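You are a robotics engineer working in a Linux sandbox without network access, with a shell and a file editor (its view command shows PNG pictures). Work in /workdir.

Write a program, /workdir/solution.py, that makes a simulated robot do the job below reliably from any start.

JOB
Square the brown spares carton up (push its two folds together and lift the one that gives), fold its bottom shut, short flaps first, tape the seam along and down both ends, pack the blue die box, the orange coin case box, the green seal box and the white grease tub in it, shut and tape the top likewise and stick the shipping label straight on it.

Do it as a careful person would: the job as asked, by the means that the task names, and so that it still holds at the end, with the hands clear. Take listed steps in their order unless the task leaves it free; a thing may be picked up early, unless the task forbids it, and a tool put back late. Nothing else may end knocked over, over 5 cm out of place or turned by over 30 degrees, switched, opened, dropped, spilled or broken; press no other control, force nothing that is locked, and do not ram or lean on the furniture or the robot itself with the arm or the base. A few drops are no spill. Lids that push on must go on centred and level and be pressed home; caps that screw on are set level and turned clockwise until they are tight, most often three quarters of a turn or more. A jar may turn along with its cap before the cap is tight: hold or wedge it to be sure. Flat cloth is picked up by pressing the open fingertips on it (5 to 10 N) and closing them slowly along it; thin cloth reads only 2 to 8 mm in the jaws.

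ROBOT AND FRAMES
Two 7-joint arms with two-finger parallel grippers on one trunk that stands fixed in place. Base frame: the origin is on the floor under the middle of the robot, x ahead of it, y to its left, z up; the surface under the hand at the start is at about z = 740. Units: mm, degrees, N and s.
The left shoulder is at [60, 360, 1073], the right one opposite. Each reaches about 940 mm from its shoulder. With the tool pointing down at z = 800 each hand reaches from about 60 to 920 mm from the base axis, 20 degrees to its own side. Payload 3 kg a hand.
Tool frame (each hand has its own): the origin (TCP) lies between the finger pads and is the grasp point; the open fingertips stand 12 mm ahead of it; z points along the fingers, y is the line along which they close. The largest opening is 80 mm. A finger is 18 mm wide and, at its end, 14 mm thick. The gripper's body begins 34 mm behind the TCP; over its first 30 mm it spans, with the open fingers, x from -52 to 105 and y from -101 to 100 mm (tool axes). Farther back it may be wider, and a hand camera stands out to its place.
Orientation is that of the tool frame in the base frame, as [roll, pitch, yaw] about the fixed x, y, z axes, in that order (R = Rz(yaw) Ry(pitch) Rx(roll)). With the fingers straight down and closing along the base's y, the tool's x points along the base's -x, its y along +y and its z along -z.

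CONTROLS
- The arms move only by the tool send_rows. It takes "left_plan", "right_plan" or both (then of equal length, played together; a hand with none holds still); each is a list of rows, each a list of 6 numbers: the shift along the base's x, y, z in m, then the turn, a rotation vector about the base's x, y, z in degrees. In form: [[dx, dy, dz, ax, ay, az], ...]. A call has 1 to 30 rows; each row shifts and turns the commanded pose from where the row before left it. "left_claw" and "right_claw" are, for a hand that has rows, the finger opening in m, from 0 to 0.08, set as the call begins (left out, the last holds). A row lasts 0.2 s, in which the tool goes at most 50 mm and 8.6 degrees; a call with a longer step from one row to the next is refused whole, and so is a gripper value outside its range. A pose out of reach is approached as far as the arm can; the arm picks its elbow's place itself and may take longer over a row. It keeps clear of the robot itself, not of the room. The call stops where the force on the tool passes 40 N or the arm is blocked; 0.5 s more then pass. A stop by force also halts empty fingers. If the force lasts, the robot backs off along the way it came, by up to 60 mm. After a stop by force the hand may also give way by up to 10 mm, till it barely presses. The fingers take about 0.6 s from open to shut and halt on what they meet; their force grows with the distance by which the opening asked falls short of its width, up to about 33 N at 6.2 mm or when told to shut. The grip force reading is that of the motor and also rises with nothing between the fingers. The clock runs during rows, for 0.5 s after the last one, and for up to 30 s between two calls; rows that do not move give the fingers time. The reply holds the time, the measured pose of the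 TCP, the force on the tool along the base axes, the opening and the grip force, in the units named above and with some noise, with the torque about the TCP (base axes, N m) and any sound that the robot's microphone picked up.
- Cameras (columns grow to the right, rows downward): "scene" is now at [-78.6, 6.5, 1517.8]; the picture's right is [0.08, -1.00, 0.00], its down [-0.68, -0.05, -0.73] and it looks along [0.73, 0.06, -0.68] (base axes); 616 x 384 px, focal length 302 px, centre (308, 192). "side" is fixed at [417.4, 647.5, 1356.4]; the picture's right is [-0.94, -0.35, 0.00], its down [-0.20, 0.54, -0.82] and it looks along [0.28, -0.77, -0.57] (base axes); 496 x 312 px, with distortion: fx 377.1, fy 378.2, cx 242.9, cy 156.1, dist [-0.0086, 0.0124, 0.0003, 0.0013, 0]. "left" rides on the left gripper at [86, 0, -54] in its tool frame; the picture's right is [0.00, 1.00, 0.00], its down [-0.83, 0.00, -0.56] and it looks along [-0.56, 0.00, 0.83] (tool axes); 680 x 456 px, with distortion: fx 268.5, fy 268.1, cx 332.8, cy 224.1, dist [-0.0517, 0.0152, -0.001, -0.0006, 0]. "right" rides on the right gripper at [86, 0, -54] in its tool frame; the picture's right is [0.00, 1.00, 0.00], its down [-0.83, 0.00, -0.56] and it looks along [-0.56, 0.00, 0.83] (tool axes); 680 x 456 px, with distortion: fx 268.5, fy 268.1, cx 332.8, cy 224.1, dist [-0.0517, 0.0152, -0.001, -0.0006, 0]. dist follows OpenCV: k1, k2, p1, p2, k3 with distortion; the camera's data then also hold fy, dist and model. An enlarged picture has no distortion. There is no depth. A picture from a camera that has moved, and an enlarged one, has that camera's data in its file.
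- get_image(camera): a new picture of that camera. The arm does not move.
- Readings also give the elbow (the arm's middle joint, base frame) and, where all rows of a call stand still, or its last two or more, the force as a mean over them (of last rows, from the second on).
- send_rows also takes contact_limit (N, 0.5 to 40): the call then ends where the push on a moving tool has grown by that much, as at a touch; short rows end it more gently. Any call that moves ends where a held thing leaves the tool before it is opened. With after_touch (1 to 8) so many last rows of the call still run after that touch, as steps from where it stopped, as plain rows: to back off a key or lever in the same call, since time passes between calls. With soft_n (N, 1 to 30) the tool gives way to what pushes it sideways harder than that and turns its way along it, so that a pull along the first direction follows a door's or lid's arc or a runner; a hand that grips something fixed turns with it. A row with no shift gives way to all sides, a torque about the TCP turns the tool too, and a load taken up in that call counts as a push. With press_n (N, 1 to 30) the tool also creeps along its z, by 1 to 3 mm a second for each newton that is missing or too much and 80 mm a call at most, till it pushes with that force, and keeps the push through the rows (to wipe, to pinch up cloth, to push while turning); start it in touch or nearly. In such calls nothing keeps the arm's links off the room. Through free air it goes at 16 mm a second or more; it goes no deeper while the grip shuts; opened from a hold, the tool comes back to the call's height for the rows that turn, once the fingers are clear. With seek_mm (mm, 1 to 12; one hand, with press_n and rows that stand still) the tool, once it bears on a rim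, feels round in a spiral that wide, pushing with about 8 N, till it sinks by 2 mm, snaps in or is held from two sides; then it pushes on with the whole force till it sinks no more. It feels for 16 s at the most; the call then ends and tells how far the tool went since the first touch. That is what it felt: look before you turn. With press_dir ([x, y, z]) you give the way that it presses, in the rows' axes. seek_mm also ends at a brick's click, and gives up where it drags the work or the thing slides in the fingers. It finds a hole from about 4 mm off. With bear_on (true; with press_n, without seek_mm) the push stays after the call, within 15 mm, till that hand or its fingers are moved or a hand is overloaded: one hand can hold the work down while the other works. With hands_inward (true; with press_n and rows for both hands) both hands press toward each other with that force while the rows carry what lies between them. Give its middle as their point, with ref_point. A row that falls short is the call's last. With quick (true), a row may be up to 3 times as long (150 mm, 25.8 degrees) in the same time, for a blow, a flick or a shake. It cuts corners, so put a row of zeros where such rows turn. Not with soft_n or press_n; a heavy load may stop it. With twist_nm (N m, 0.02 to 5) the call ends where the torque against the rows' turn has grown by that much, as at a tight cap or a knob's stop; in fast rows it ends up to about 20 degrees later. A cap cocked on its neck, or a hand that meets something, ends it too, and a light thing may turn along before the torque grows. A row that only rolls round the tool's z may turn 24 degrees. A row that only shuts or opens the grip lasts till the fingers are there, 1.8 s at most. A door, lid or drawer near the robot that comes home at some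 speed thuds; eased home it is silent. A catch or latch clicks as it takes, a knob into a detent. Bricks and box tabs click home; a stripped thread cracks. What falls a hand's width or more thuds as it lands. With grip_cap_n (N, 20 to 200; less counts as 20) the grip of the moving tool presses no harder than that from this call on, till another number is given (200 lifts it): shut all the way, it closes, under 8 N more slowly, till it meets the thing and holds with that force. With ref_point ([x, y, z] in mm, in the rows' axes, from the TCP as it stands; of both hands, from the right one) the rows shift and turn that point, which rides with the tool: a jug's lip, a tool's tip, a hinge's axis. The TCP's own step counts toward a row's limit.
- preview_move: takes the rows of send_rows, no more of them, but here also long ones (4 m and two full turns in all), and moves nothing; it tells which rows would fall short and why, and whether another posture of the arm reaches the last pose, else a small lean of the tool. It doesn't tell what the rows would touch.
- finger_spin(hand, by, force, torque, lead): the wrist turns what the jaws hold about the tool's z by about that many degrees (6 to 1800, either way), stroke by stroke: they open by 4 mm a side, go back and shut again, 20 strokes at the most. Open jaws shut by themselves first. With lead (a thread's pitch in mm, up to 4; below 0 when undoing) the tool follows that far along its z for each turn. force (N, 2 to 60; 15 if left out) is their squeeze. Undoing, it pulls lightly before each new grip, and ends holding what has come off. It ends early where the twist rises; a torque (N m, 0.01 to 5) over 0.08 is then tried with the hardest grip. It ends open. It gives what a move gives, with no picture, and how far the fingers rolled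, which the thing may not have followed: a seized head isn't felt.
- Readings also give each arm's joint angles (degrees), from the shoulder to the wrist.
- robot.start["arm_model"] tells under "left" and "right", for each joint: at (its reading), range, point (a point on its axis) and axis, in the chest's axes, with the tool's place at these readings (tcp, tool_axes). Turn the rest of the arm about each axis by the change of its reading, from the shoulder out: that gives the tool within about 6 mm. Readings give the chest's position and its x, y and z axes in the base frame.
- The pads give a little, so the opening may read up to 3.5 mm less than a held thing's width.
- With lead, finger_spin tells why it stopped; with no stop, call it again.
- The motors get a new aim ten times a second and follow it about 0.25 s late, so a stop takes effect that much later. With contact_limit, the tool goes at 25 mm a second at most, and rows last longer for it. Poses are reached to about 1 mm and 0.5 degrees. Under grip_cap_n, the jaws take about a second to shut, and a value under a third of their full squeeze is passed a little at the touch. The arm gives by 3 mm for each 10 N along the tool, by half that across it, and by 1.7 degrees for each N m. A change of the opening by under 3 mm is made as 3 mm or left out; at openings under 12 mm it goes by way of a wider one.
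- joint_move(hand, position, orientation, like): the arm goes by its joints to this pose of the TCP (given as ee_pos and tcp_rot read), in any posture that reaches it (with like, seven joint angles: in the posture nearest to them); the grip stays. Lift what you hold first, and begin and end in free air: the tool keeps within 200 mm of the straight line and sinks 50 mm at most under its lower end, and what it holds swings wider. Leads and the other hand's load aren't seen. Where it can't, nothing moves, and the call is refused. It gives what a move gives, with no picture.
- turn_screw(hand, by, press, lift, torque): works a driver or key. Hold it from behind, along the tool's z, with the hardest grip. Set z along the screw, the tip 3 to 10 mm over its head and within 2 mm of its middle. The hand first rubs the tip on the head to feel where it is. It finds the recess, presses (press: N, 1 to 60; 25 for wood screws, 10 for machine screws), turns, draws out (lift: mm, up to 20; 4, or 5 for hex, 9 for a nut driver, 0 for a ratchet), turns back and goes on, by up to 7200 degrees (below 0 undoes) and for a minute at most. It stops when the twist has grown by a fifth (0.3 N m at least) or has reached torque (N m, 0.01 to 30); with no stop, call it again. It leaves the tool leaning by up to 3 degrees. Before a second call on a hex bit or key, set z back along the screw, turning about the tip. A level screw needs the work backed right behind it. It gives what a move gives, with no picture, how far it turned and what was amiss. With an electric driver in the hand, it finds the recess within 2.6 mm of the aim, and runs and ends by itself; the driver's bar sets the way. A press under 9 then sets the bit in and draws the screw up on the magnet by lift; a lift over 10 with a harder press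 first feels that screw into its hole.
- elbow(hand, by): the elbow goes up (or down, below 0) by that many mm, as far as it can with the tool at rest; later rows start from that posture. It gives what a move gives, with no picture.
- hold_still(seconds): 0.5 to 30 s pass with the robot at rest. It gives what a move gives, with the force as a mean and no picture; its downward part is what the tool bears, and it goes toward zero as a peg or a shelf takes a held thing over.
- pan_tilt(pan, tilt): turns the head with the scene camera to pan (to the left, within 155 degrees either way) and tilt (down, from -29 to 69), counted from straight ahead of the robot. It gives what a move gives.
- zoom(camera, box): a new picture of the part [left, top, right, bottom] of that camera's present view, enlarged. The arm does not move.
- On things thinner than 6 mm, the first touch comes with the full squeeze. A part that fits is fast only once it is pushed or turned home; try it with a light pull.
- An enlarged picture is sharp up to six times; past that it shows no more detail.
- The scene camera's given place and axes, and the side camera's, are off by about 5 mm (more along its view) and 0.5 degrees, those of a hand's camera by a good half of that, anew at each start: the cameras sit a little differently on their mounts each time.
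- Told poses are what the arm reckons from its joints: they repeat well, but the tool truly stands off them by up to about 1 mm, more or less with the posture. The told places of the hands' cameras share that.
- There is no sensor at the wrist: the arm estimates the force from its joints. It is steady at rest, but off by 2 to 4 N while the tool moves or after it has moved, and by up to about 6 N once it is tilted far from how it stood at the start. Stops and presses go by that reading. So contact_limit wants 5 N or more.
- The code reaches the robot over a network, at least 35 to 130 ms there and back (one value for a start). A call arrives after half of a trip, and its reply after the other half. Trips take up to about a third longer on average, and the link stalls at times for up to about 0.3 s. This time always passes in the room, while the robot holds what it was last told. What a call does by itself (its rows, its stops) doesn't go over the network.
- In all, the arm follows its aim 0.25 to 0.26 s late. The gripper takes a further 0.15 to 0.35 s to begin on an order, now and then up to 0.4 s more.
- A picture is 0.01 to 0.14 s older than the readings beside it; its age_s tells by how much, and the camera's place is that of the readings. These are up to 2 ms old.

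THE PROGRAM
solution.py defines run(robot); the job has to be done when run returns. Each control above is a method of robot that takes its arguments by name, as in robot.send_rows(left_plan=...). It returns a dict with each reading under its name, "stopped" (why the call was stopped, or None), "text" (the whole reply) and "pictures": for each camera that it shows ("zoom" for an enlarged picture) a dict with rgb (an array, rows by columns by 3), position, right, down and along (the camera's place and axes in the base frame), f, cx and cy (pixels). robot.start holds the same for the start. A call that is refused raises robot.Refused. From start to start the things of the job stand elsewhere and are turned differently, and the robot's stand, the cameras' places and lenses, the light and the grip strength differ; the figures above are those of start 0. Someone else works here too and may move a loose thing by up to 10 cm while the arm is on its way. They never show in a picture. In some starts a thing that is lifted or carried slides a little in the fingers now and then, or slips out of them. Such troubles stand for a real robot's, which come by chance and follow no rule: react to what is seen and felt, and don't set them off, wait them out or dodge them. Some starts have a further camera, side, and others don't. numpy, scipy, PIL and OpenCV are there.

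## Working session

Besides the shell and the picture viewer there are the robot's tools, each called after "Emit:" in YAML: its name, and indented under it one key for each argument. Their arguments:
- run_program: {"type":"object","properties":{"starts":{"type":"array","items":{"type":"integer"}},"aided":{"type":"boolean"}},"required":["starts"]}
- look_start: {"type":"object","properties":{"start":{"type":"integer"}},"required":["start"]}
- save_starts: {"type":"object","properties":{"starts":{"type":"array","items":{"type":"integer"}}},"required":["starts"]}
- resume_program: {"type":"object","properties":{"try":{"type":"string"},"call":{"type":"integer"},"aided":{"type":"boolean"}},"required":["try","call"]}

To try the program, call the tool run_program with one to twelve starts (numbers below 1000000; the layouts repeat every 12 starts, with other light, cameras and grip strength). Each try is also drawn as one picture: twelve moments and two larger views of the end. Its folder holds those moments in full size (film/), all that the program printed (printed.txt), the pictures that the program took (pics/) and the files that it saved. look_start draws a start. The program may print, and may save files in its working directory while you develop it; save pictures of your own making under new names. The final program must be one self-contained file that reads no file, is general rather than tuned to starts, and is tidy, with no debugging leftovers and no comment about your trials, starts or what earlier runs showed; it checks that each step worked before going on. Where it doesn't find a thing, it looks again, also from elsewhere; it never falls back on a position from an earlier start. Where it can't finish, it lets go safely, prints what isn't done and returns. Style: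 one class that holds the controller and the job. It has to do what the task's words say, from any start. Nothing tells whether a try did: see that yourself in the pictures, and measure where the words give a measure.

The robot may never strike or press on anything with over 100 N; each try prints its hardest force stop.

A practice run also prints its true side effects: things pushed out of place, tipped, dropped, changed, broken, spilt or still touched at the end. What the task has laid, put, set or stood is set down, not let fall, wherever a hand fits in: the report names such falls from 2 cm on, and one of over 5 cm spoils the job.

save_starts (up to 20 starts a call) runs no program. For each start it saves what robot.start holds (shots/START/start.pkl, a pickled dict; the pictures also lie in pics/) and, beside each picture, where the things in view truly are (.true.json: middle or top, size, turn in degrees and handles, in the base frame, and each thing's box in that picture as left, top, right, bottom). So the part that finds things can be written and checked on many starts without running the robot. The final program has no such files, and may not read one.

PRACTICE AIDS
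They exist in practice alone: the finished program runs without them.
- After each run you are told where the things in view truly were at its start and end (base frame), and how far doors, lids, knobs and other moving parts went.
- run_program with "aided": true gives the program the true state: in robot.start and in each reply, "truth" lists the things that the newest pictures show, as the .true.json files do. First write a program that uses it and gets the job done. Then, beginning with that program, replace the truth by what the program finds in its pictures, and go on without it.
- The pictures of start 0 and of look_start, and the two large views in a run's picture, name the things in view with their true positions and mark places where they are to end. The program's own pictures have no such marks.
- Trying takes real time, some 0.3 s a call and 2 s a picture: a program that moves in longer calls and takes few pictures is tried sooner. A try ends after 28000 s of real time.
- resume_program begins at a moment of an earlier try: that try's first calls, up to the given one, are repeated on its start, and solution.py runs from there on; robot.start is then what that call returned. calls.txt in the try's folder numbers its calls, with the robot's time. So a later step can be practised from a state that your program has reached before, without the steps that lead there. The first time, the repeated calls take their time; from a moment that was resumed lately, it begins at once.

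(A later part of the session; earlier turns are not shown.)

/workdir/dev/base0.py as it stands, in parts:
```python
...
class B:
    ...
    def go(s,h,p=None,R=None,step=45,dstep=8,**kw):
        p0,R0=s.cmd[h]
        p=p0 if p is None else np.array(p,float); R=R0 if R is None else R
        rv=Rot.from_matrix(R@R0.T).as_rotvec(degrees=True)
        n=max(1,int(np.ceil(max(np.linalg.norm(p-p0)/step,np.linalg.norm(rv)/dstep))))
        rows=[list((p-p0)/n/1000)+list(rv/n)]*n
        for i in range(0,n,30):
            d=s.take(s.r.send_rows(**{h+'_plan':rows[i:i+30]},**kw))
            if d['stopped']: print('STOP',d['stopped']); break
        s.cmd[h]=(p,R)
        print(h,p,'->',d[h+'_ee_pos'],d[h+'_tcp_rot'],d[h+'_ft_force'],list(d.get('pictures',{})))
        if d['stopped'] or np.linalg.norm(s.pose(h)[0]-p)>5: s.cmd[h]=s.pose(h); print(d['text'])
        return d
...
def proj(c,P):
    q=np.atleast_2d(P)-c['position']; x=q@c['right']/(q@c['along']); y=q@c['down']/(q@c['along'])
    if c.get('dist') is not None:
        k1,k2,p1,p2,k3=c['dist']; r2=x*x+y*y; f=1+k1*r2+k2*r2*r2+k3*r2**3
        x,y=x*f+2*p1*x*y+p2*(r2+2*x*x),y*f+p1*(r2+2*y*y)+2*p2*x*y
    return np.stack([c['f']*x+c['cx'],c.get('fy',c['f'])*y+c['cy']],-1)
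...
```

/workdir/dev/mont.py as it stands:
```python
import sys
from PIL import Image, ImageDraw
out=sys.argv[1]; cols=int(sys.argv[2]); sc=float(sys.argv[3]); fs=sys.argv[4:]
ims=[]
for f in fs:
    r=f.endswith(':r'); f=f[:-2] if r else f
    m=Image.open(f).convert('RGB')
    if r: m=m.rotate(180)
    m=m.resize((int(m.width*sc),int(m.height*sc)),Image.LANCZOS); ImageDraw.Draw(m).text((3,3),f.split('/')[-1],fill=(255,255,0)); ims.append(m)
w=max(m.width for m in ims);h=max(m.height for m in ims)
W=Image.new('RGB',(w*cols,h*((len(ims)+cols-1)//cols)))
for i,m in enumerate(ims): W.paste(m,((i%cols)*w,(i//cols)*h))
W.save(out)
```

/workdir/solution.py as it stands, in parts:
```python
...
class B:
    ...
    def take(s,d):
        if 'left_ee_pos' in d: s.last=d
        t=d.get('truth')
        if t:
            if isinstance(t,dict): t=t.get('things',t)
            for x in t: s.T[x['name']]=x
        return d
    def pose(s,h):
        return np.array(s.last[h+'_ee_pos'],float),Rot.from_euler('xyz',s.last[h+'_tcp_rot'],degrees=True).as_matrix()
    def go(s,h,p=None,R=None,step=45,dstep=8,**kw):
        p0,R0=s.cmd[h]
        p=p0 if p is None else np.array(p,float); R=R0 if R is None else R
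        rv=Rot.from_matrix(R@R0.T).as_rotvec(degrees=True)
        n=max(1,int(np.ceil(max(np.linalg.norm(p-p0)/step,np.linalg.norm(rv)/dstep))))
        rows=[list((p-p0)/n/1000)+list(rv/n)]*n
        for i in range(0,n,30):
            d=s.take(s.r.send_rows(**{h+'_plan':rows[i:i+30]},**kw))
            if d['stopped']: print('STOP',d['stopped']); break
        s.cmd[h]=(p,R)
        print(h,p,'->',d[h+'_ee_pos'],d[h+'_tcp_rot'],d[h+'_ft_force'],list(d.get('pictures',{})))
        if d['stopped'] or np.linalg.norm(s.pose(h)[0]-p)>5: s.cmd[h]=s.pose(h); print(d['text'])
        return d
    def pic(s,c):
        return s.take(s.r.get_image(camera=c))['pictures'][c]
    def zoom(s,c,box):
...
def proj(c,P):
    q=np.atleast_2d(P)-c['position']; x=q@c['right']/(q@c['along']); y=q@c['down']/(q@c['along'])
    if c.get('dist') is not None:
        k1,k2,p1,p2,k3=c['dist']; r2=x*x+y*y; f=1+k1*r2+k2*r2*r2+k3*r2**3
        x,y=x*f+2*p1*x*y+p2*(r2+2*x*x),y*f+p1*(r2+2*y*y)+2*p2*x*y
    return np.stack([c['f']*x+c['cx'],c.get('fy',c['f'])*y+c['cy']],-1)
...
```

View /tmp/m.png

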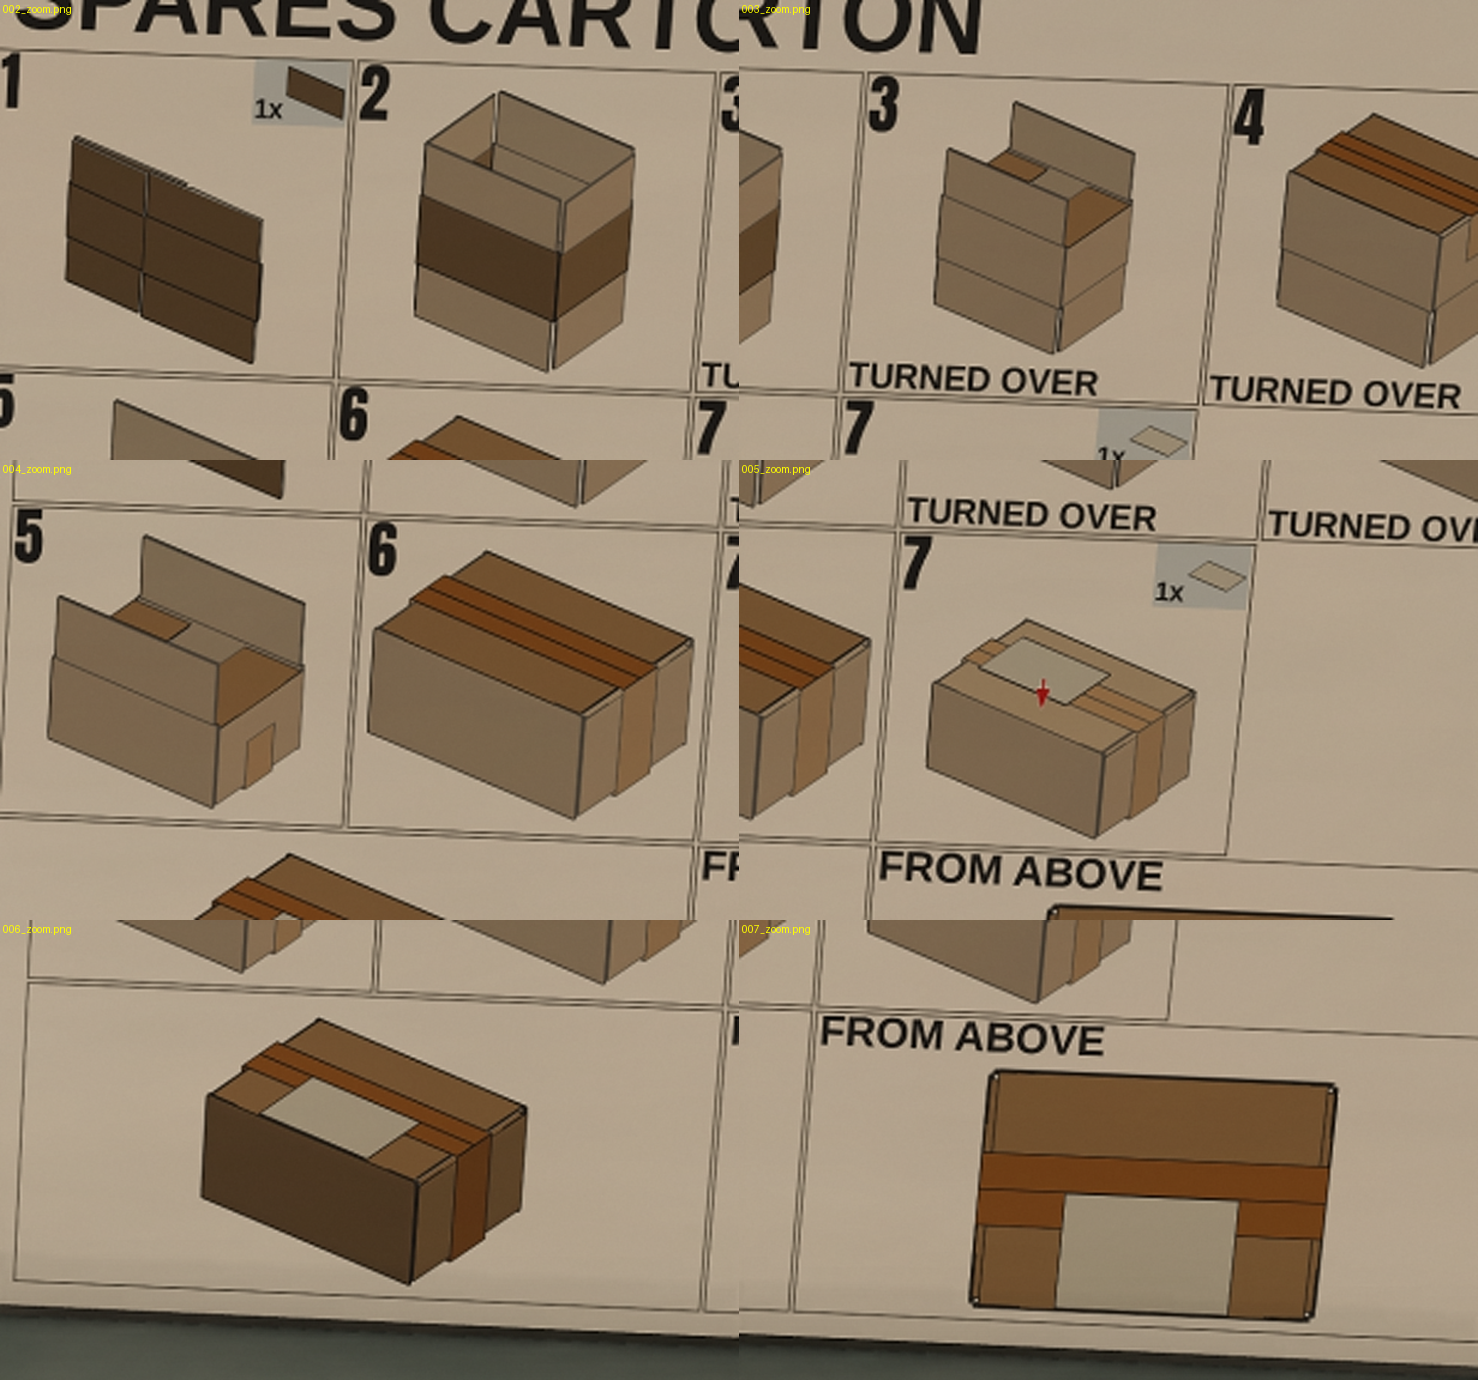

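View /tmp/m2.png

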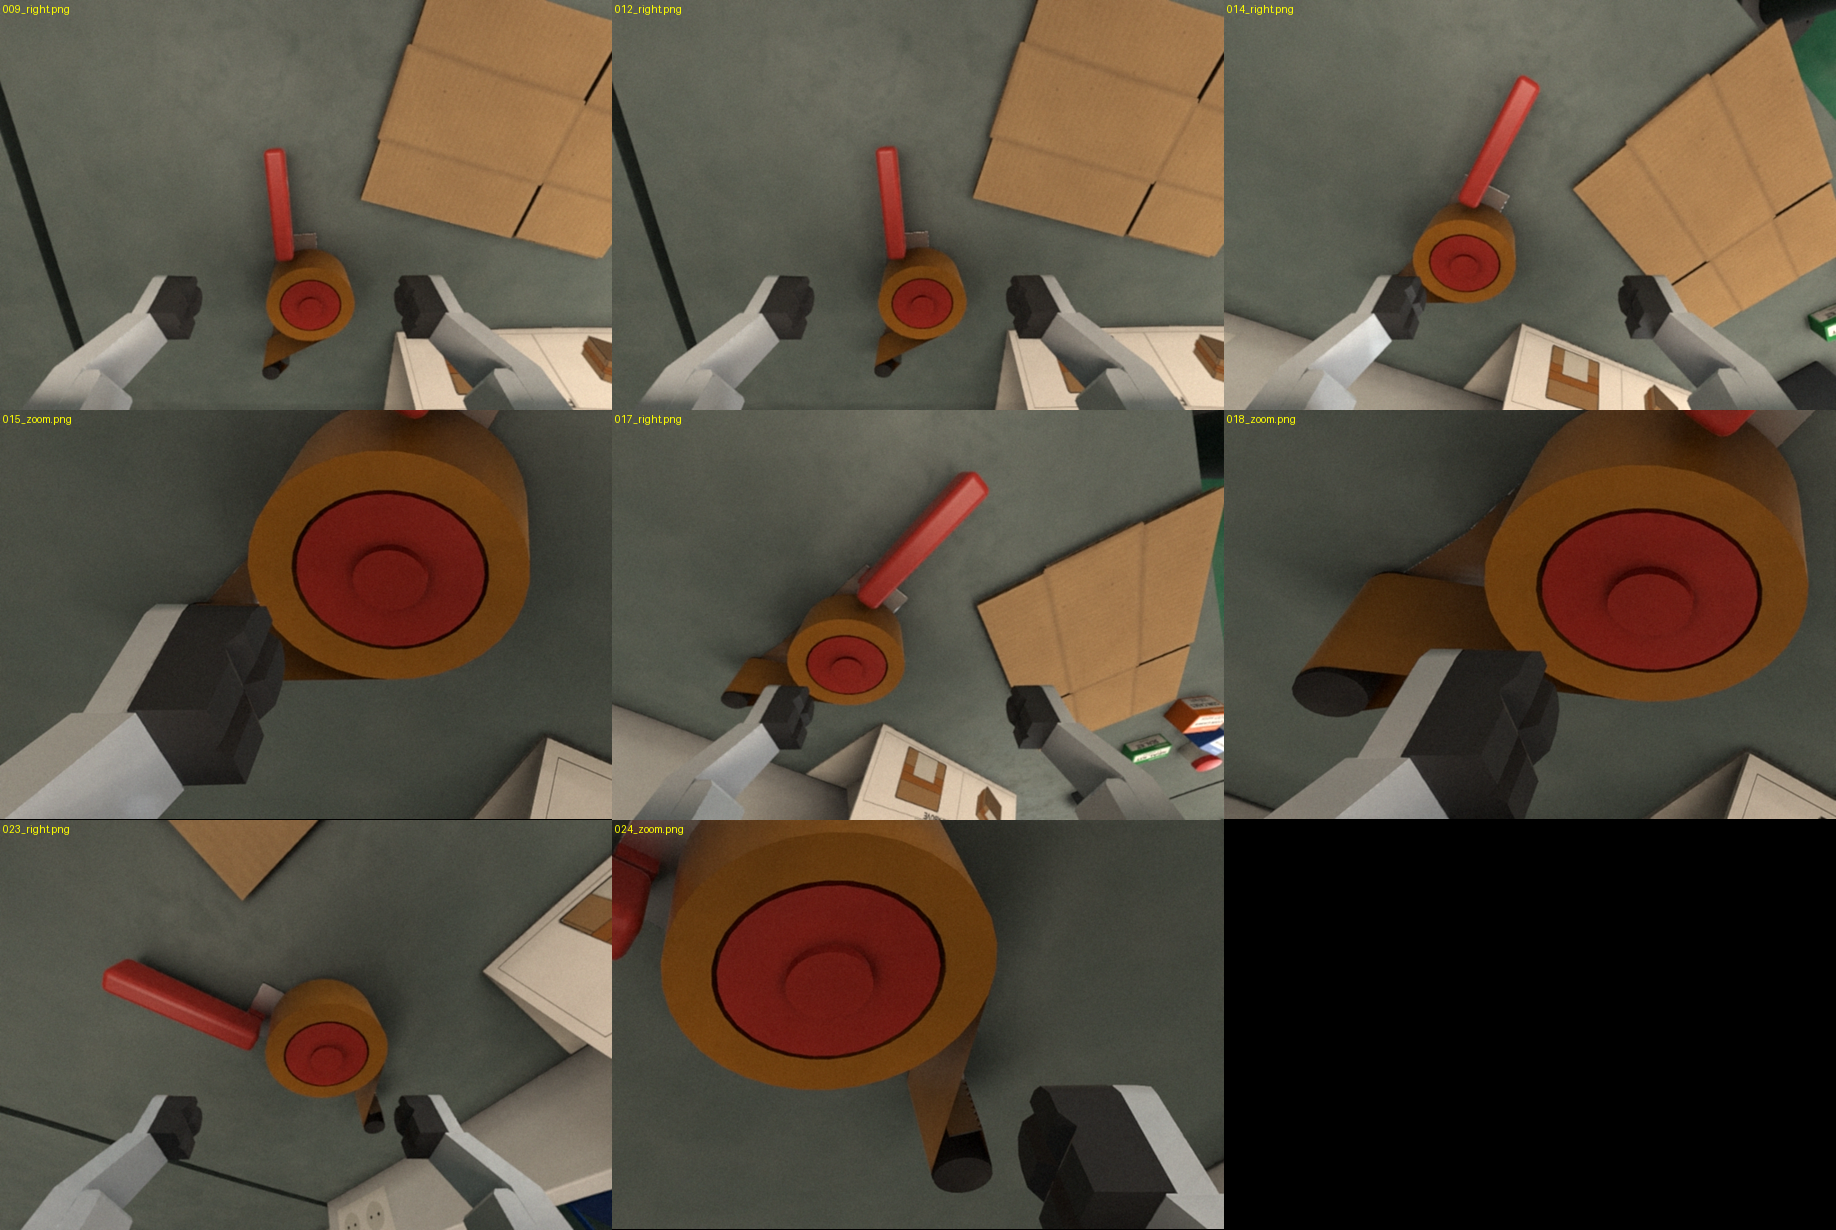

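```bash
cd /workdir/dev; cat > kin.py <<'E'
import numpy as np, pickle
from scipy.spatial.transform import Rotation as Rot
class Arm:
    def __init__(s,m,chest=(0,0,1073)):
        s.q0=np.array(m['at'],float); s.lim=np.array(m['range'],float)
        s.pt=np.array(m['point'],float)+chest; s.ax=np.array(m['axis'],float); s.ax/=np.linalg.norm(s.ax,axis=1)[:,None]
        s.p0=np.array(m['tcp'],float)+chest; s.R0=Rot.from_matrix(np.array(m['tool_axes']).T).as_matrix()
        s.K=np.array([[[0,-a[2],a[1]],[a[2],0,-a[0]],[-a[1],a[0],0]] for a in s.ax]); s.K2=s.K@s.K
    def fk(s,q):
        R=np.eye(3); t=np.zeros(3); P=[];A=[]
        d=np.radians(np.asarray(q)-s.q0)
        for i in range(7):
            P.append(R@s.pt[i]+t); A.append(R@s.ax[i])
            Ri=np.eye(3)+np.sin(d[i])*s.K[i]+(1-np.cos(d[i]))*s.K2[i]
            t=t+R@(s.pt[i]-Ri@s.pt[i]); R=R@Ri
        return R@s.p0+t,R@s.R0,np.array(P),np.array(A)
    def ik(s,p,R,q,it=60,margin=3):
        q=np.array(q,float); lo=s.lim[:,0]+margin; hi=s.lim[:,1]-margin; lo[3]=30
        for k in range(it):
            pp,RR,P,A=s.fk(q)
            e=np.r_[p-pp,200*Rot.from_matrix(R@RR.T).as_rotvec()]
            if np.linalg.norm(e)<0.3: break
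            J=np.vstack([np.cross(A,pp-P).T,200*A.T])
            free=np.ones(7,bool)
            for _ in range(3):
                Jf=J*free; dq=np.degrees(Jf.T@np.linalg.solve(Jf@Jf.T+100*np.eye(6),e))
                bad=((q<=lo)&(dq<0))|((q>=hi)&(dq>0))
                if not bad.any(): break
                free&=~bad
            dq*=min(1,12/max(1e-9,np.abs(dq).max())); q=np.clip(q+dq,lo,hi)
        return q,np.linalg.norm(e)
def load():
    d=pickle.load(open('/workdir/shots/0/start.pkl','rb'))
    return {h:Arm(d['arm_model'][h]) for h in('left','right')}
E
cat > /tmp/a.py <<'E'
import sys; sys.path.insert(0,'/workdir/dev')
from kin import *; from base0 import *
A=load()
print(A['right'].fk([-7.8, 70.8, -0.9, 29.2, 2.4, 80.6, 47.3])[:3])
import pickle
# rectified top view of the table for each start
def rect(c,z,x0=480,x1=1200,y0=-900,y1=600,s=1.0):
    xs=np.arange(x1,x0,-1/s); ys=np.arange(y1,y0,-1/s)
    X,Y=np.meshgrid(xs,ys,indexing='ij'); P=np.stack([X,Y,X*0+z],-1).reshape(-1,3)
    uv=proj(c,P).reshape(*X.shape,2).astype(np.float32)
    return cv2.remap(c['rgb'],uv[...,0]-.5,uv[...,1]-.5,cv2.INTER_CUBIC)
ims=[]
for s in range(12):
    d=pickle.load(open(f'/workdir/shots/{s}/start.pkl','rb'))
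    m=rect(d['pictures']['scene'],750,s=0.4)
    for y in range(-800,600,200): cv2.line(m,(int((600-y)*.4),0),(int((600-y)*.4),300),(255,255,0) if y else (255,0,255),1)
    for x in range(600,1200,200): cv2.line(m,(0,int((1200-x)*.4)),(700,int((1200-x)*.4)),(255,255,0),1)
    cv2.putText(m,str(s),(5,20),0,.7,(255,255,255),2)
    ims.append(m)
Image.fromarray(np.vstack([np.hstack(ims[i:i+3]) for i in range(0,12,3)])).save('/tmp/m.png')
E
python3 /tmp/a.py
```

```text
(array([ 856.6, -467.7,  905.9]), array([[-0.6,  0.8, -0. ],
       [ 0.8,  0.6,  0. ],
       [ 0. ,  0. , -1. ]]), array([[  60. , -360. , 1073. ],
       [  60. , -360. , 1073. ],
       [ 355.6, -400.5, 1176.9],
       [ 382.3, -405.5, 1099.1],
       [ 770.9, -460.4, 1113.7],
       [ 770.9, -460.4, 1113.7],
       [ 857.3, -470.5, 1005.8]]))
```

View /tmp/m.png

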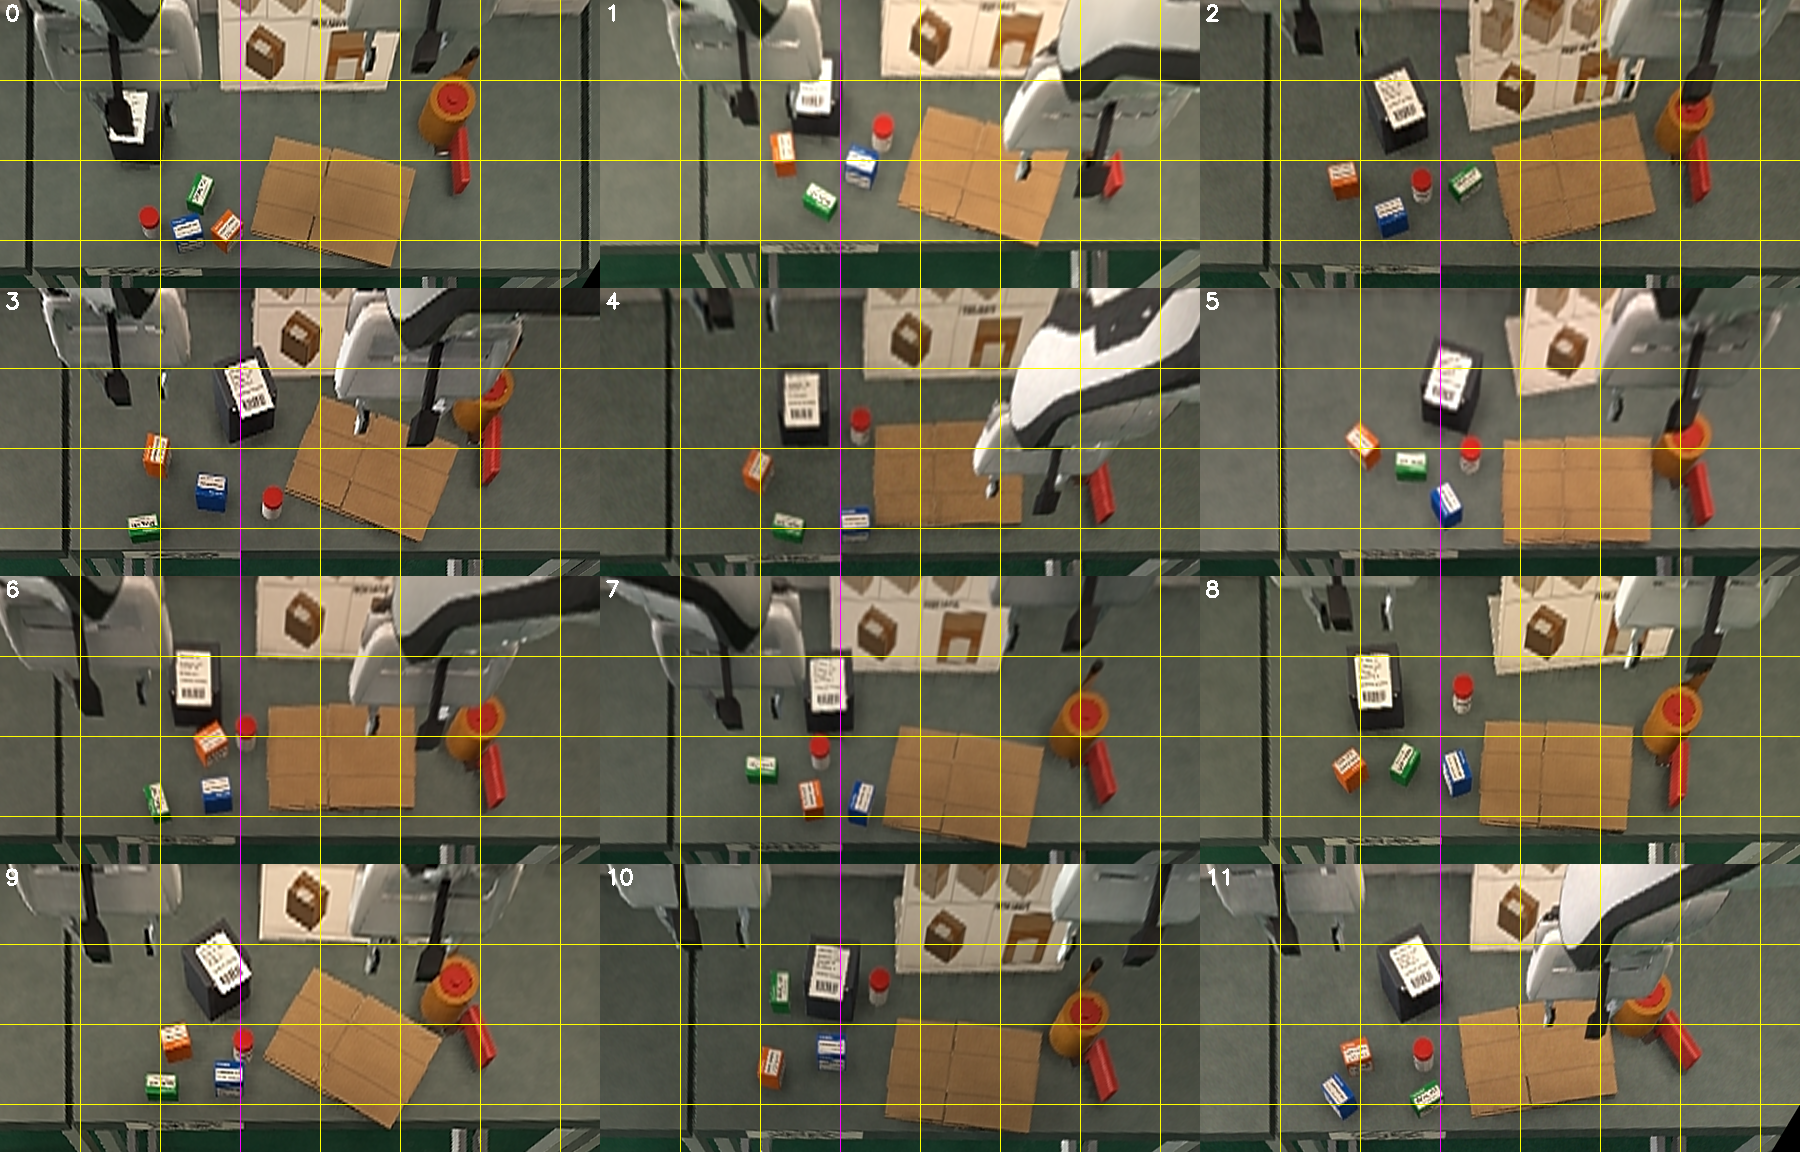

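```bash
cd /workdir/dev; cat > base.py <<'E'
import numpy as np, cv2, json, os, sys, time
from scipy.spatial.transform import Rotation as Rot
from PIL import Image
np.set_printoptions(precision=1,suppress=True,linewidth=200)
X,Y,Z=np.eye(3)
def V(*a): return np.array(a,float)
def unit(v):
    v=np.asarray(v,float); return v/np.linalg.norm(v)
def frame(z,x=None,y=None):
    z=unit(z)
    if x is not None:
        x=np.asarray(x,float); x=unit(x-z*(x@z)); y=np.cross(z,x)
    else:
        y=np.asarray(y,float); y=unit(y-z*(y@z)); x=np.cross(y,z)
    return np.column_stack([x,y,z])
def rot(axis,deg): return Rot.from_rotvec(unit(axis)*np.radians(deg)).as_matrix()
def rv(R): return Rot.from_matrix(R).as_rotvec(degrees=True)
def sind(a): return np.sin(np.radians(a))
def cosd(a): return np.cos(np.radians(a))
DOWN=frame([0,0,-1],x=[-1,0,0])
CAMP=V(86,0,-54); CAMR=np.column_stack([[0,1,0],[-.828,0,-.561],[-.561,0,.828]])
def proj(c,P):
    q=np.atleast_2d(P)-c['position']; x=q@c['right']/(q@c['along']); y=q@c['down']/(q@c['along'])
    if c.get('dist') is not None:
        k1,k2,p1,p2,k3=c['dist']; r2=x*x+y*y; f=1+k1*r2+k2*r2*r2+k3*r2**3
        x,y=x*f+2*p1*x*y+p2*(r2+2*x*x),y*f+p1*(r2+2*y*y)+2*p2*x*y
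    return np.stack([c['f']*x+c['cx'],c.get('fy',c['f'])*y+c['cy']],-1)
class B:
    def __init__(s,robot):
        s.r=robot; s.last=robot.start; s.cmd={h:s.pose(h) for h in('left','right')}; s.T={}; s.cams={}; s.n=0; s.quiet=False
        s.take(robot.start)
    def take(s,d):
        if 'left_ee_pos' in d: s.last=d
        for c,p in (d.get('pictures') or {}).items():
            if c!='zoom': s.cams[c]=p
        for x in d.get('truth') or []: s.T[x['name'].replace('brown spares ','')]=dict(x,t=d.get('time'))
        return d
    def call(s,name,**kw):
        s.n+=1
        return s.take(getattr(s.r,name)(**kw))
    def pose(s,h):
        return np.array(s.last[h+'_ee_pos'],float),Rot.from_euler('xyz',s.last[h+'_tcp_rot'],degrees=True).as_matrix()
    def force(s,h): return np.array(s.last[h+'_ft_force'])
    def run(s,paths,step=45,dstep=8,claw=None,hold=0,**kw):
        """paths: hand -> list of (p,R), equal length."""
        cur={h:s.cmd[h] for h in paths}; rows={h:[] for h in paths}; ends={h:[] for h in paths}
        for k in range(max(len(v) for v in paths.values())):
            nxt={}; n=1
            for h,v in paths.items():
                p,R=v[min(k,len(v)-1)]; p=cur[h][0] if p is None else np.array(p,float); R=cur[h][1] if R is None else R
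                nxt[h]=(p,R); n=max(n,int(np.ceil(max(np.linalg.norm(p-cur[h][0])/step,np.linalg.norm(rv(R@cur[h][1].T))/dstep)-1e-6)))
            for h in paths:
                dp=(nxt[h][0]-cur[h][0])/n; dr=rv(nxt[h][1]@cur[h][1].T)/n
                for i in range(1,n+1):
                    rows[h].append([float(x) for x in np.r_[dp/1000,dr]]); ends[h].append((cur[h][0]+dp*i,Rot.from_rotvec(dr*i,degrees=True).as_matrix()@cur[h][1]))
            cur=nxt
        for h in paths:
            rows[h]+=[[0]*6]*hold; ends[h]+=[cur[h]]*hold
        N=len(rows[h]); m=int(np.ceil(N/np.ceil(N/30)))
        for i in range(0,N,m):
            a={h+'_plan':rows[h][i:i+m] for h in paths}
            if i==0 and claw: a.update({h+'_claw':w/1000 for h,w in claw.items()})
            d=s.call('send_rows',**a,**kw)
            for h in paths: s.cmd[h]=ends[h][min(i+m,N)-1]
            odd=[l for l in d['text'].split('\n') if not l.startswith(('time','left_','right_','chest','head','left joints allow','right joints allow'))]
            if odd or d['stopped']: print('   !!',d['stopped'],odd)
            if d['stopped'] or any('out of reach' in l for l in odd):
                for h in paths: s.cmd[h]=s.pose(h)
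                break
        if any(k in kw for k in('press_n','soft_n')):
            for h in paths: s.cmd[h]=s.pose(h)
        if not s.quiet: s.show(*paths)
        return d
    def show(s,*hs):
        print(f'#{s.n}',*[f"{h[0]} {s.pose(h)[0]} e{s.pose(h)[0]-s.cmd[h][0]} a{np.linalg.norm(rv(s.pose(h)[1]@s.cmd[h][1].T)):.1f} F{s.force(h)} w{s.last[h+'_grip_width']}" for h in hs])
    def go(s,h,p=None,R=None,w=None,**kw):
        return s.run({h:[(p,R)]},claw=None if w is None else {h:w},**kw)
    def by(s,h,d,**kw): return s.go(h,s.cmd[h][0]+np.array(d,float),**kw)
    def grip(s,h,w,**kw): return s.go(h,w=w,hold=3,**kw)
    def jm(s,h,p,R,like=None):
        kw={} if like is None else {'like':[float(x) for x in like]}
        d=s.call('joint_move',hand=h,position=[float(x) for x in p],orientation=[float(x) for x in Rot.from_matrix(R).as_euler('xyz',degrees=True)],**kw)
        s.cmd[h]=(np.array(p,float),R)
        if d['stopped']: print('   !!',d['stopped']); s.cmd[h]=s.pose(h)
        s.show(h); print('    q',d[h+'_joint angles'])
    def pic(s,c): return s.call('get_image',camera=c)['pictures'][c]
    def zoom(s,c,box): return s.call('zoom',camera=c,box=box)['pictures']['zoom']
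    def cam(s,c):
        if c in('left','right'):
            p,R=s.pose(c); A=R@CAMR
            return dict(position=p+R@CAMP,right=A[:,0],down=A[:,1],along=A[:,2],f=268.5,cx=332.8,cy=224.1,size=(680,456))
        if c not in s.cams: s.pic(c)
        return dict(s.cams[c],size=s.cams[c]['rgb'].shape[1::-1])
    def look(s,c,P,r):
        cam=s.cam(c); P=np.array(P,float); u,v=proj(cam,P)[0]; W,H=cam['size']
        half=min(W/2,cam['f']*r/((P-cam['position'])@cam['along'])); hh=half*H/W
        u=np.clip(u,half,W-half); v=np.clip(v,hh,H-hh)
        return s.zoom(c,[int(u-half),int(v-hh),int(u+half),int(v+hh)])
    def carton(s):
        t=s.T.get('carton',{}); print('   carton',t.get('centre'),'yaw',t.get('yaw'),'tilt',t.get('tilt'),t.get('t'),'|',' '.join(f"{''.join(w[0] for w in n.split()[1:])}={x['now']:.0f}"+('' if x['t']==s.last['time'] else '?') for n,x in sorted(s.T.items(),key=lambda kv:kv[0].split()[::-1]) if 'now' in x))
def aim(eye,target,down):
    a=unit(np.array(target,float)-eye); d=unit(np.array(down,float)-a*(a@np.array(down,float))); R=np.column_stack([np.cross(d,a),d,a])@CAMR.T
    R=Rot.from_matrix(R).as_matrix()
    return np.array(eye,float)-R@CAMP,R
E
cat > e1.py <<'E'
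def run(robot):
    b=B(robot)
    # hand pictures
    b.go('right',[550,-130,1000],DOWN)
    b.jm('left',*aim(V(550,250,1050),V(550,-130,1050),[0,0,1]))
    b.look('left',[520,-130,1060],220)
    b.go('right',None,rot(Z,90)@DOWN); b.look('left',[550,-130,1060],220)
    b.go('right',None,None,w=0,hold=3); b.look('left',[550,-130,1040],120)
    b.go('right',None,DOWN);b.look('left',[520,-130,1040],120)
    u=V(cosd(4),sind(4),0); g=V(784,-541,769)+35*u; R=rot(Z,4)@DOWN
    b.go('right',g+60*Z,R,w=60); b.go('right',g,step=20); b.grip('right',0); b.pic('right')
    b.by('right',[0,0,60],step=15); b.pic('right'); print(b.T.get('red tape gun'))
    b.go('right',[500,-200,1050]); b.pic('left'); print(b.T.get('red tape gun'))
    for a in(0,45,90,135):
        b.go('right',None,rot(Z,a)@DOWN); b.look('left',V(500,-200,1050)+rot(Z,a)@V(100,0,0),170); print(b.T.get('red tape gun'))
    b.go('right',None,rot(Z,60)@DOWN)
    b.go('right',None,rot(X,-60)@rot(Z,0)@DOWN); b.look('left',V(600,-200,1050),170)
    b.go('right',None,DOWN)
    b.go('right',None,rot(X,70)@DOWN); b.look('left',V(600,-200,1050),170);b.look('left',V(680,-200,1050),70); print(b.T.get('red tape gun'))
    b.pic('right')
E
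cat > mk <<'E'
#!/bin/sh
cd /workdir/dev; cat base.py "$@" > ../solution.py
E
chmod +x mk; ./mk e1.py
```

```text
(no output)
```

Emit:
run_program:
  starts: [0]
  aided: true

```text
start 0: the program ran to its end; ended at 42 s after 33 calls; force stops 0; side effects: sp gun is still touched; picture: runs/004_start0/film.png
truly, at the start (base frame, mm): brown spares carton middle [731.0, -161.0, 742.0], turned -105.0 degrees; blue die box middle [618.0, 131.0, 760.0], turned -73.0 degrees; brown spares carton inside top [688.0, -149.0, 818.0], turned -105.0 degrees; orange coin case box middle [624.0, 32.0, 757.0], turned -41.0 degrees; green seal box middle [724.0, 100.0, 752.0], turned -23.0 degrees; white grease tub middle [645.0, 223.0, 759.0], turned 169.0 degrees; shipping label middle [839.0, 260.0, 815.0], turned -95.0 degrees; brown spares carton back bottom flap middle [607.0, -283.0, 751.0], turned to 0.0 degrees (shut 90.0, open 0.0); brown spares carton back wall middle [693.0, -306.0, 751.0], turned to 178.0 degrees (shut 90.0, open 0.0); brown spares carton right bottom flap middle [602.0, -318.0, 744.0], turned to -0.0 degrees (shut 90.0, open 0.0); brown spares carton front bottom flap middle [645.0, -138.0, 742.0], turned to 0.0 degrees (shut 90.0, open 0.0); brown spares carton left bottom flap middle [658.0, -105.0, 748.0], turned to 0.0 degrees (shut 90.0, open 0.0); brown spares carton left wall middle [740.0, -127.0, 748.0], turned to 2.0 degrees (shut 90.0, open 0.0); brown spares carton back top flap middle [779.0, -328.0, 751.0], turned to 0.0 degrees (shut 90.0, open 0.0); brown spares carton front top flap middle [817.0, -183.0, 742.0], turned to 0.0 degrees (shut 90.0, open 0.0); brown spares carton left top flap middle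 [822.0, -148.0, 748.0], turned to 0.0 degrees (shut 90.0, open 0.0)
truly, at the end (base frame, mm): brown spares carton middle [731.0, -161.0, 742.0], turned -105.0 degrees; blue die box middle [618.0, 131.0, 760.0], turned -73.0 degrees; brown spares carton inside top [688.0, -149.0, 818.0], turned -105.0 degrees; orange coin case box middle [624.0, 32.0, 757.0], turned -41.0 degrees; green seal box middle [724.0, 100.0, 752.0], turned -23.0 degrees; white grease tub middle [645.0, 223.0, 759.0], turned 169.0 degrees; shipping label middle [839.0, 260.0, 815.0], turned -95.0 degrees; red tape gun middle [558.0, -193.0, 1066.0], turned 1.0 degrees; brown spares carton back bottom flap middle [607.0, -283.0, 751.0], turned to 0.0 degrees (shut 90.0, open 0.0); brown spares carton front bottom flap middle [645.0, -138.0, 742.0], turned to 0.0 degrees (shut 90.0, open 0.0); brown spares carton left bottom flap middle [658.0, -105.0, 748.0], turned to 0.0 degrees (shut 90.0, open 0.0); brown spares carton back wall middle [693.0, -306.0, 751.0], turned to 178.0 degrees (shut 90.0, open 0.0); brown spares carton left wall middle [740.0, -127.0, 748.0], turned to 2.0 degrees (shut 90.0, open 0.0); brown spares carton back top flap middle [779.0, -328.0, 751.0], turned to 0.0 degrees (shut 90.0, open 0.0); brown spares carton front top flap middle [817.0, -183.0, 742.0], turned to 0.0 degrees (shut 90.0, open 0.0); brown spares carton left top flap middle [822.0, -148.0, 748.0], turned to 0.0 degrees (shut 90.0, open 0.0)
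truly, parts that move: brown spares carton back bottom flap turns from 90 (shut) to 0 (open) degrees: 0 at the start, 0 to 0 on the way, 0 at the end; brown spares carton back wall turns from 90 (shut) to 0 (open) degrees: 178 at the start, 178 to 178 on the way, 178 at the end; brown spares carton right bottom flap turns from 90 (shut) to 0 (open) degrees: -0 at the start, -0 to -0 on the way, -0 at the end; brown spares carton front bottom flap turns from 90 (shut) to 0 (open) degrees: 0 at the start, 0 to 0 on the way, 0 at the end; brown spares carton left bottom flap turns from 90 (shut) to 0 (open) degrees: 0 at the start, 0 to 0 on the way, 0 at the end; brown spares carton left wall turns from 90 (shut) to 0 (open) degrees: 2 at the start, 2 to 2 on the way, 2 at the end; brown spares carton back top flap turns from 90 (shut) to 0 (open) degrees: 0 at the start, 0 to 0 on the way, 0 at the end; brown spares carton front top flap turns from 90 (shut) to 0 (open) degrees: 0 at the start, 0 to 0 on the way, 0 at the end
 a0.2 F[0.2 1.3 0.2] w80.0
#6 r [ 549.9 -129.9  999.7] e[-0.1  0.1 -0.3] a0.1 F[0.1 1.5 0.1] w0.0
#8 r [ 549.7 -129.9  999.7] e[-0.3  0.1 -0.3] a0.1 F[-0.3  0.7 -1.8] w0.0
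#10 r [ 819.3 -538.3  829.3] e[0.4 0.3 0.3] a0.1 F[-0.4  1.4 -1.5] w60.3
#11 r [ 819.2 -537.5  770.3] e[0.3 1.1 1.3] a0.2 F[ 0.   1.9 -0.9] w60.3
#12 r [ 818.7 -537.7  769.5] e[-0.2  0.9  0.5] a0.1 F[ 0.3  1.7 -0.8] w22.0
#14 r [ 819.  -537.7  829.6] e[0.1 0.9 0.6] a0.1 F[-0.9  1.2 -3.9] w22.0
{'name': 'red tape gun', 'centre': [876.0, -516.0, 829.0], 'size': [307.0, 125.0, 58.0], 'yaw': 4.0, 'tilt': 0, 'foot_top_z': [800.0, 858.0], 'handles': [[784.0, -540.0, 829.0]], 't': None}
#16 r [ 499.2 -200.  1050.2] e[-0.8  0.   0.2] a0.1 F[ 0.4  1.4 -6.5] w22.0
{'name': 'red tape gun', 'centre': [557.0, -179.0, 1050.0], 'size': [307.0, 125.0, 58.0], 'yaw': 4.0, 'tilt': 0, 'foot_top_z': [1020.0, 1079.0], 'handles': [[465.0, -202.0, 1050.0]], 't': None}
#18 r [ 500.6 -200.  1050.3] e[0.6 0.  0.3] a0.2 F[ 0.6  1.3 -5.5] w22.0
{'name': 'red tape gun', 'centre': [560.0, -183.0, 1049.0], 'size': [307.0, 125.0, 58.0], 'yaw': 0.0, 'tilt': 0, 'foot_top_z': [1019.0, 1079.0], 'handles': [[466.0, -200.0, 1050.0]], 't': None}
#20 r [ 500.6 -199.6 1050.5] e[0.6 0.4 0.5] a0.7 F[-0.3  2.1 -4.3] w22.0
{'name': 'red tape gun', 'centre': [531.0, -146.0, 1049.0], 'size': [307.0, 125.0, 58.0], 'yaw': 44.0, 'tilt': 0, 'foot_top_z': [1019.0, 1080.0], 'handles': [[476.0, -224.0, 1050.0]], 't': None}
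#22 r [ 499.4 -199.5 1050.4] e[-0.6  0.5  0.4] a0.4 F[ 0.1  1.1 -4.2] w22.0
{'name': 'red tape gun', 'centre': [482.0, -140.0, 1049.0], 'size': [307.0, 125.0, 58.0], 'yaw': 90.0, 'tilt': 0, 'foot_top_z': [1019.0, 1080.0], 'handles': [[499.0, -234.0, 1050.0]], 't': None}
#24 r [ 500.  -198.6 1051.3] e[0.  1.4 1.3] a0.1 F[-0.8  2.  -3.8] w22.0
{'name': 'red tape gun', 'centre': [446.0, -169.0, 1050.0], 'size': [307.0, 125.0, 58.0], 'yaw': 135.0, 'tilt': 0, 'foot_top_z': [1020.0, 1080.0], 'handles': [[524.0, -223.0, 1051.0]], 't': None}
#26 r [ 499.4 -199.4 1050.6] e[-0.6  0.6  0.6] a0.2 F[ 0.2  1.  -4.9] w22.0
#27 r [ 499.3 -198.8 1050.9] e[-0.7  1.2  0.9] a0.5 F[-2.4  2.7 -8.3] w22.0
#29 r [ 499.6 -199.3 1050.6] e[-0.4  0.7  0.6] a0.2 F[ 0.2  1.6 -5.1] w22.0
#30 r [ 499.4 -199.5 1050.1] e[-0.6  0.5  0.1] a0.3 F[-0.4  1.4 -0.6] w22.0
{'name': 'red tape gun', 'centre': [558.0, -193.0, 1066.0], 'size': [307.0, 125.0, 58.0], 'yaw': 1.0, 'tilt': 70, 'foot_top_z': [996.0, 1136.0], 'handles': [[465.0, -200.0, 1050.0]], 't': None}
```

```bash
cd /workdir/dev; P=../runs/004_start0/pics; ls $P/*.png | xargs -n1 basename | tr '\n' ' '; python3 mont.py /tmp/m.png 2 1.1 $(ls $P/*zoom.png | head -4| sed 's/$/:r/'); python3 mont.py /tmp/m2.png 3 0.9 $(ls $P/*zoom.png | tail -7| sed 's/$/:r/') $(ls $P/*right.png | tail -1)
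```

```text
000_left.png 000_right.png 000_scene.png 000_side.png 003_zoom.png 006_zoom.png 008_zoom.png 011_zoom.png 016_right.png 018_right.png 021_left.png 023_zoom.png 025_zoom.png 028_zoom.png 030_zoom.png 034_zoom.png 037_zoom.png 038_zoom.png 039_right.png 
```

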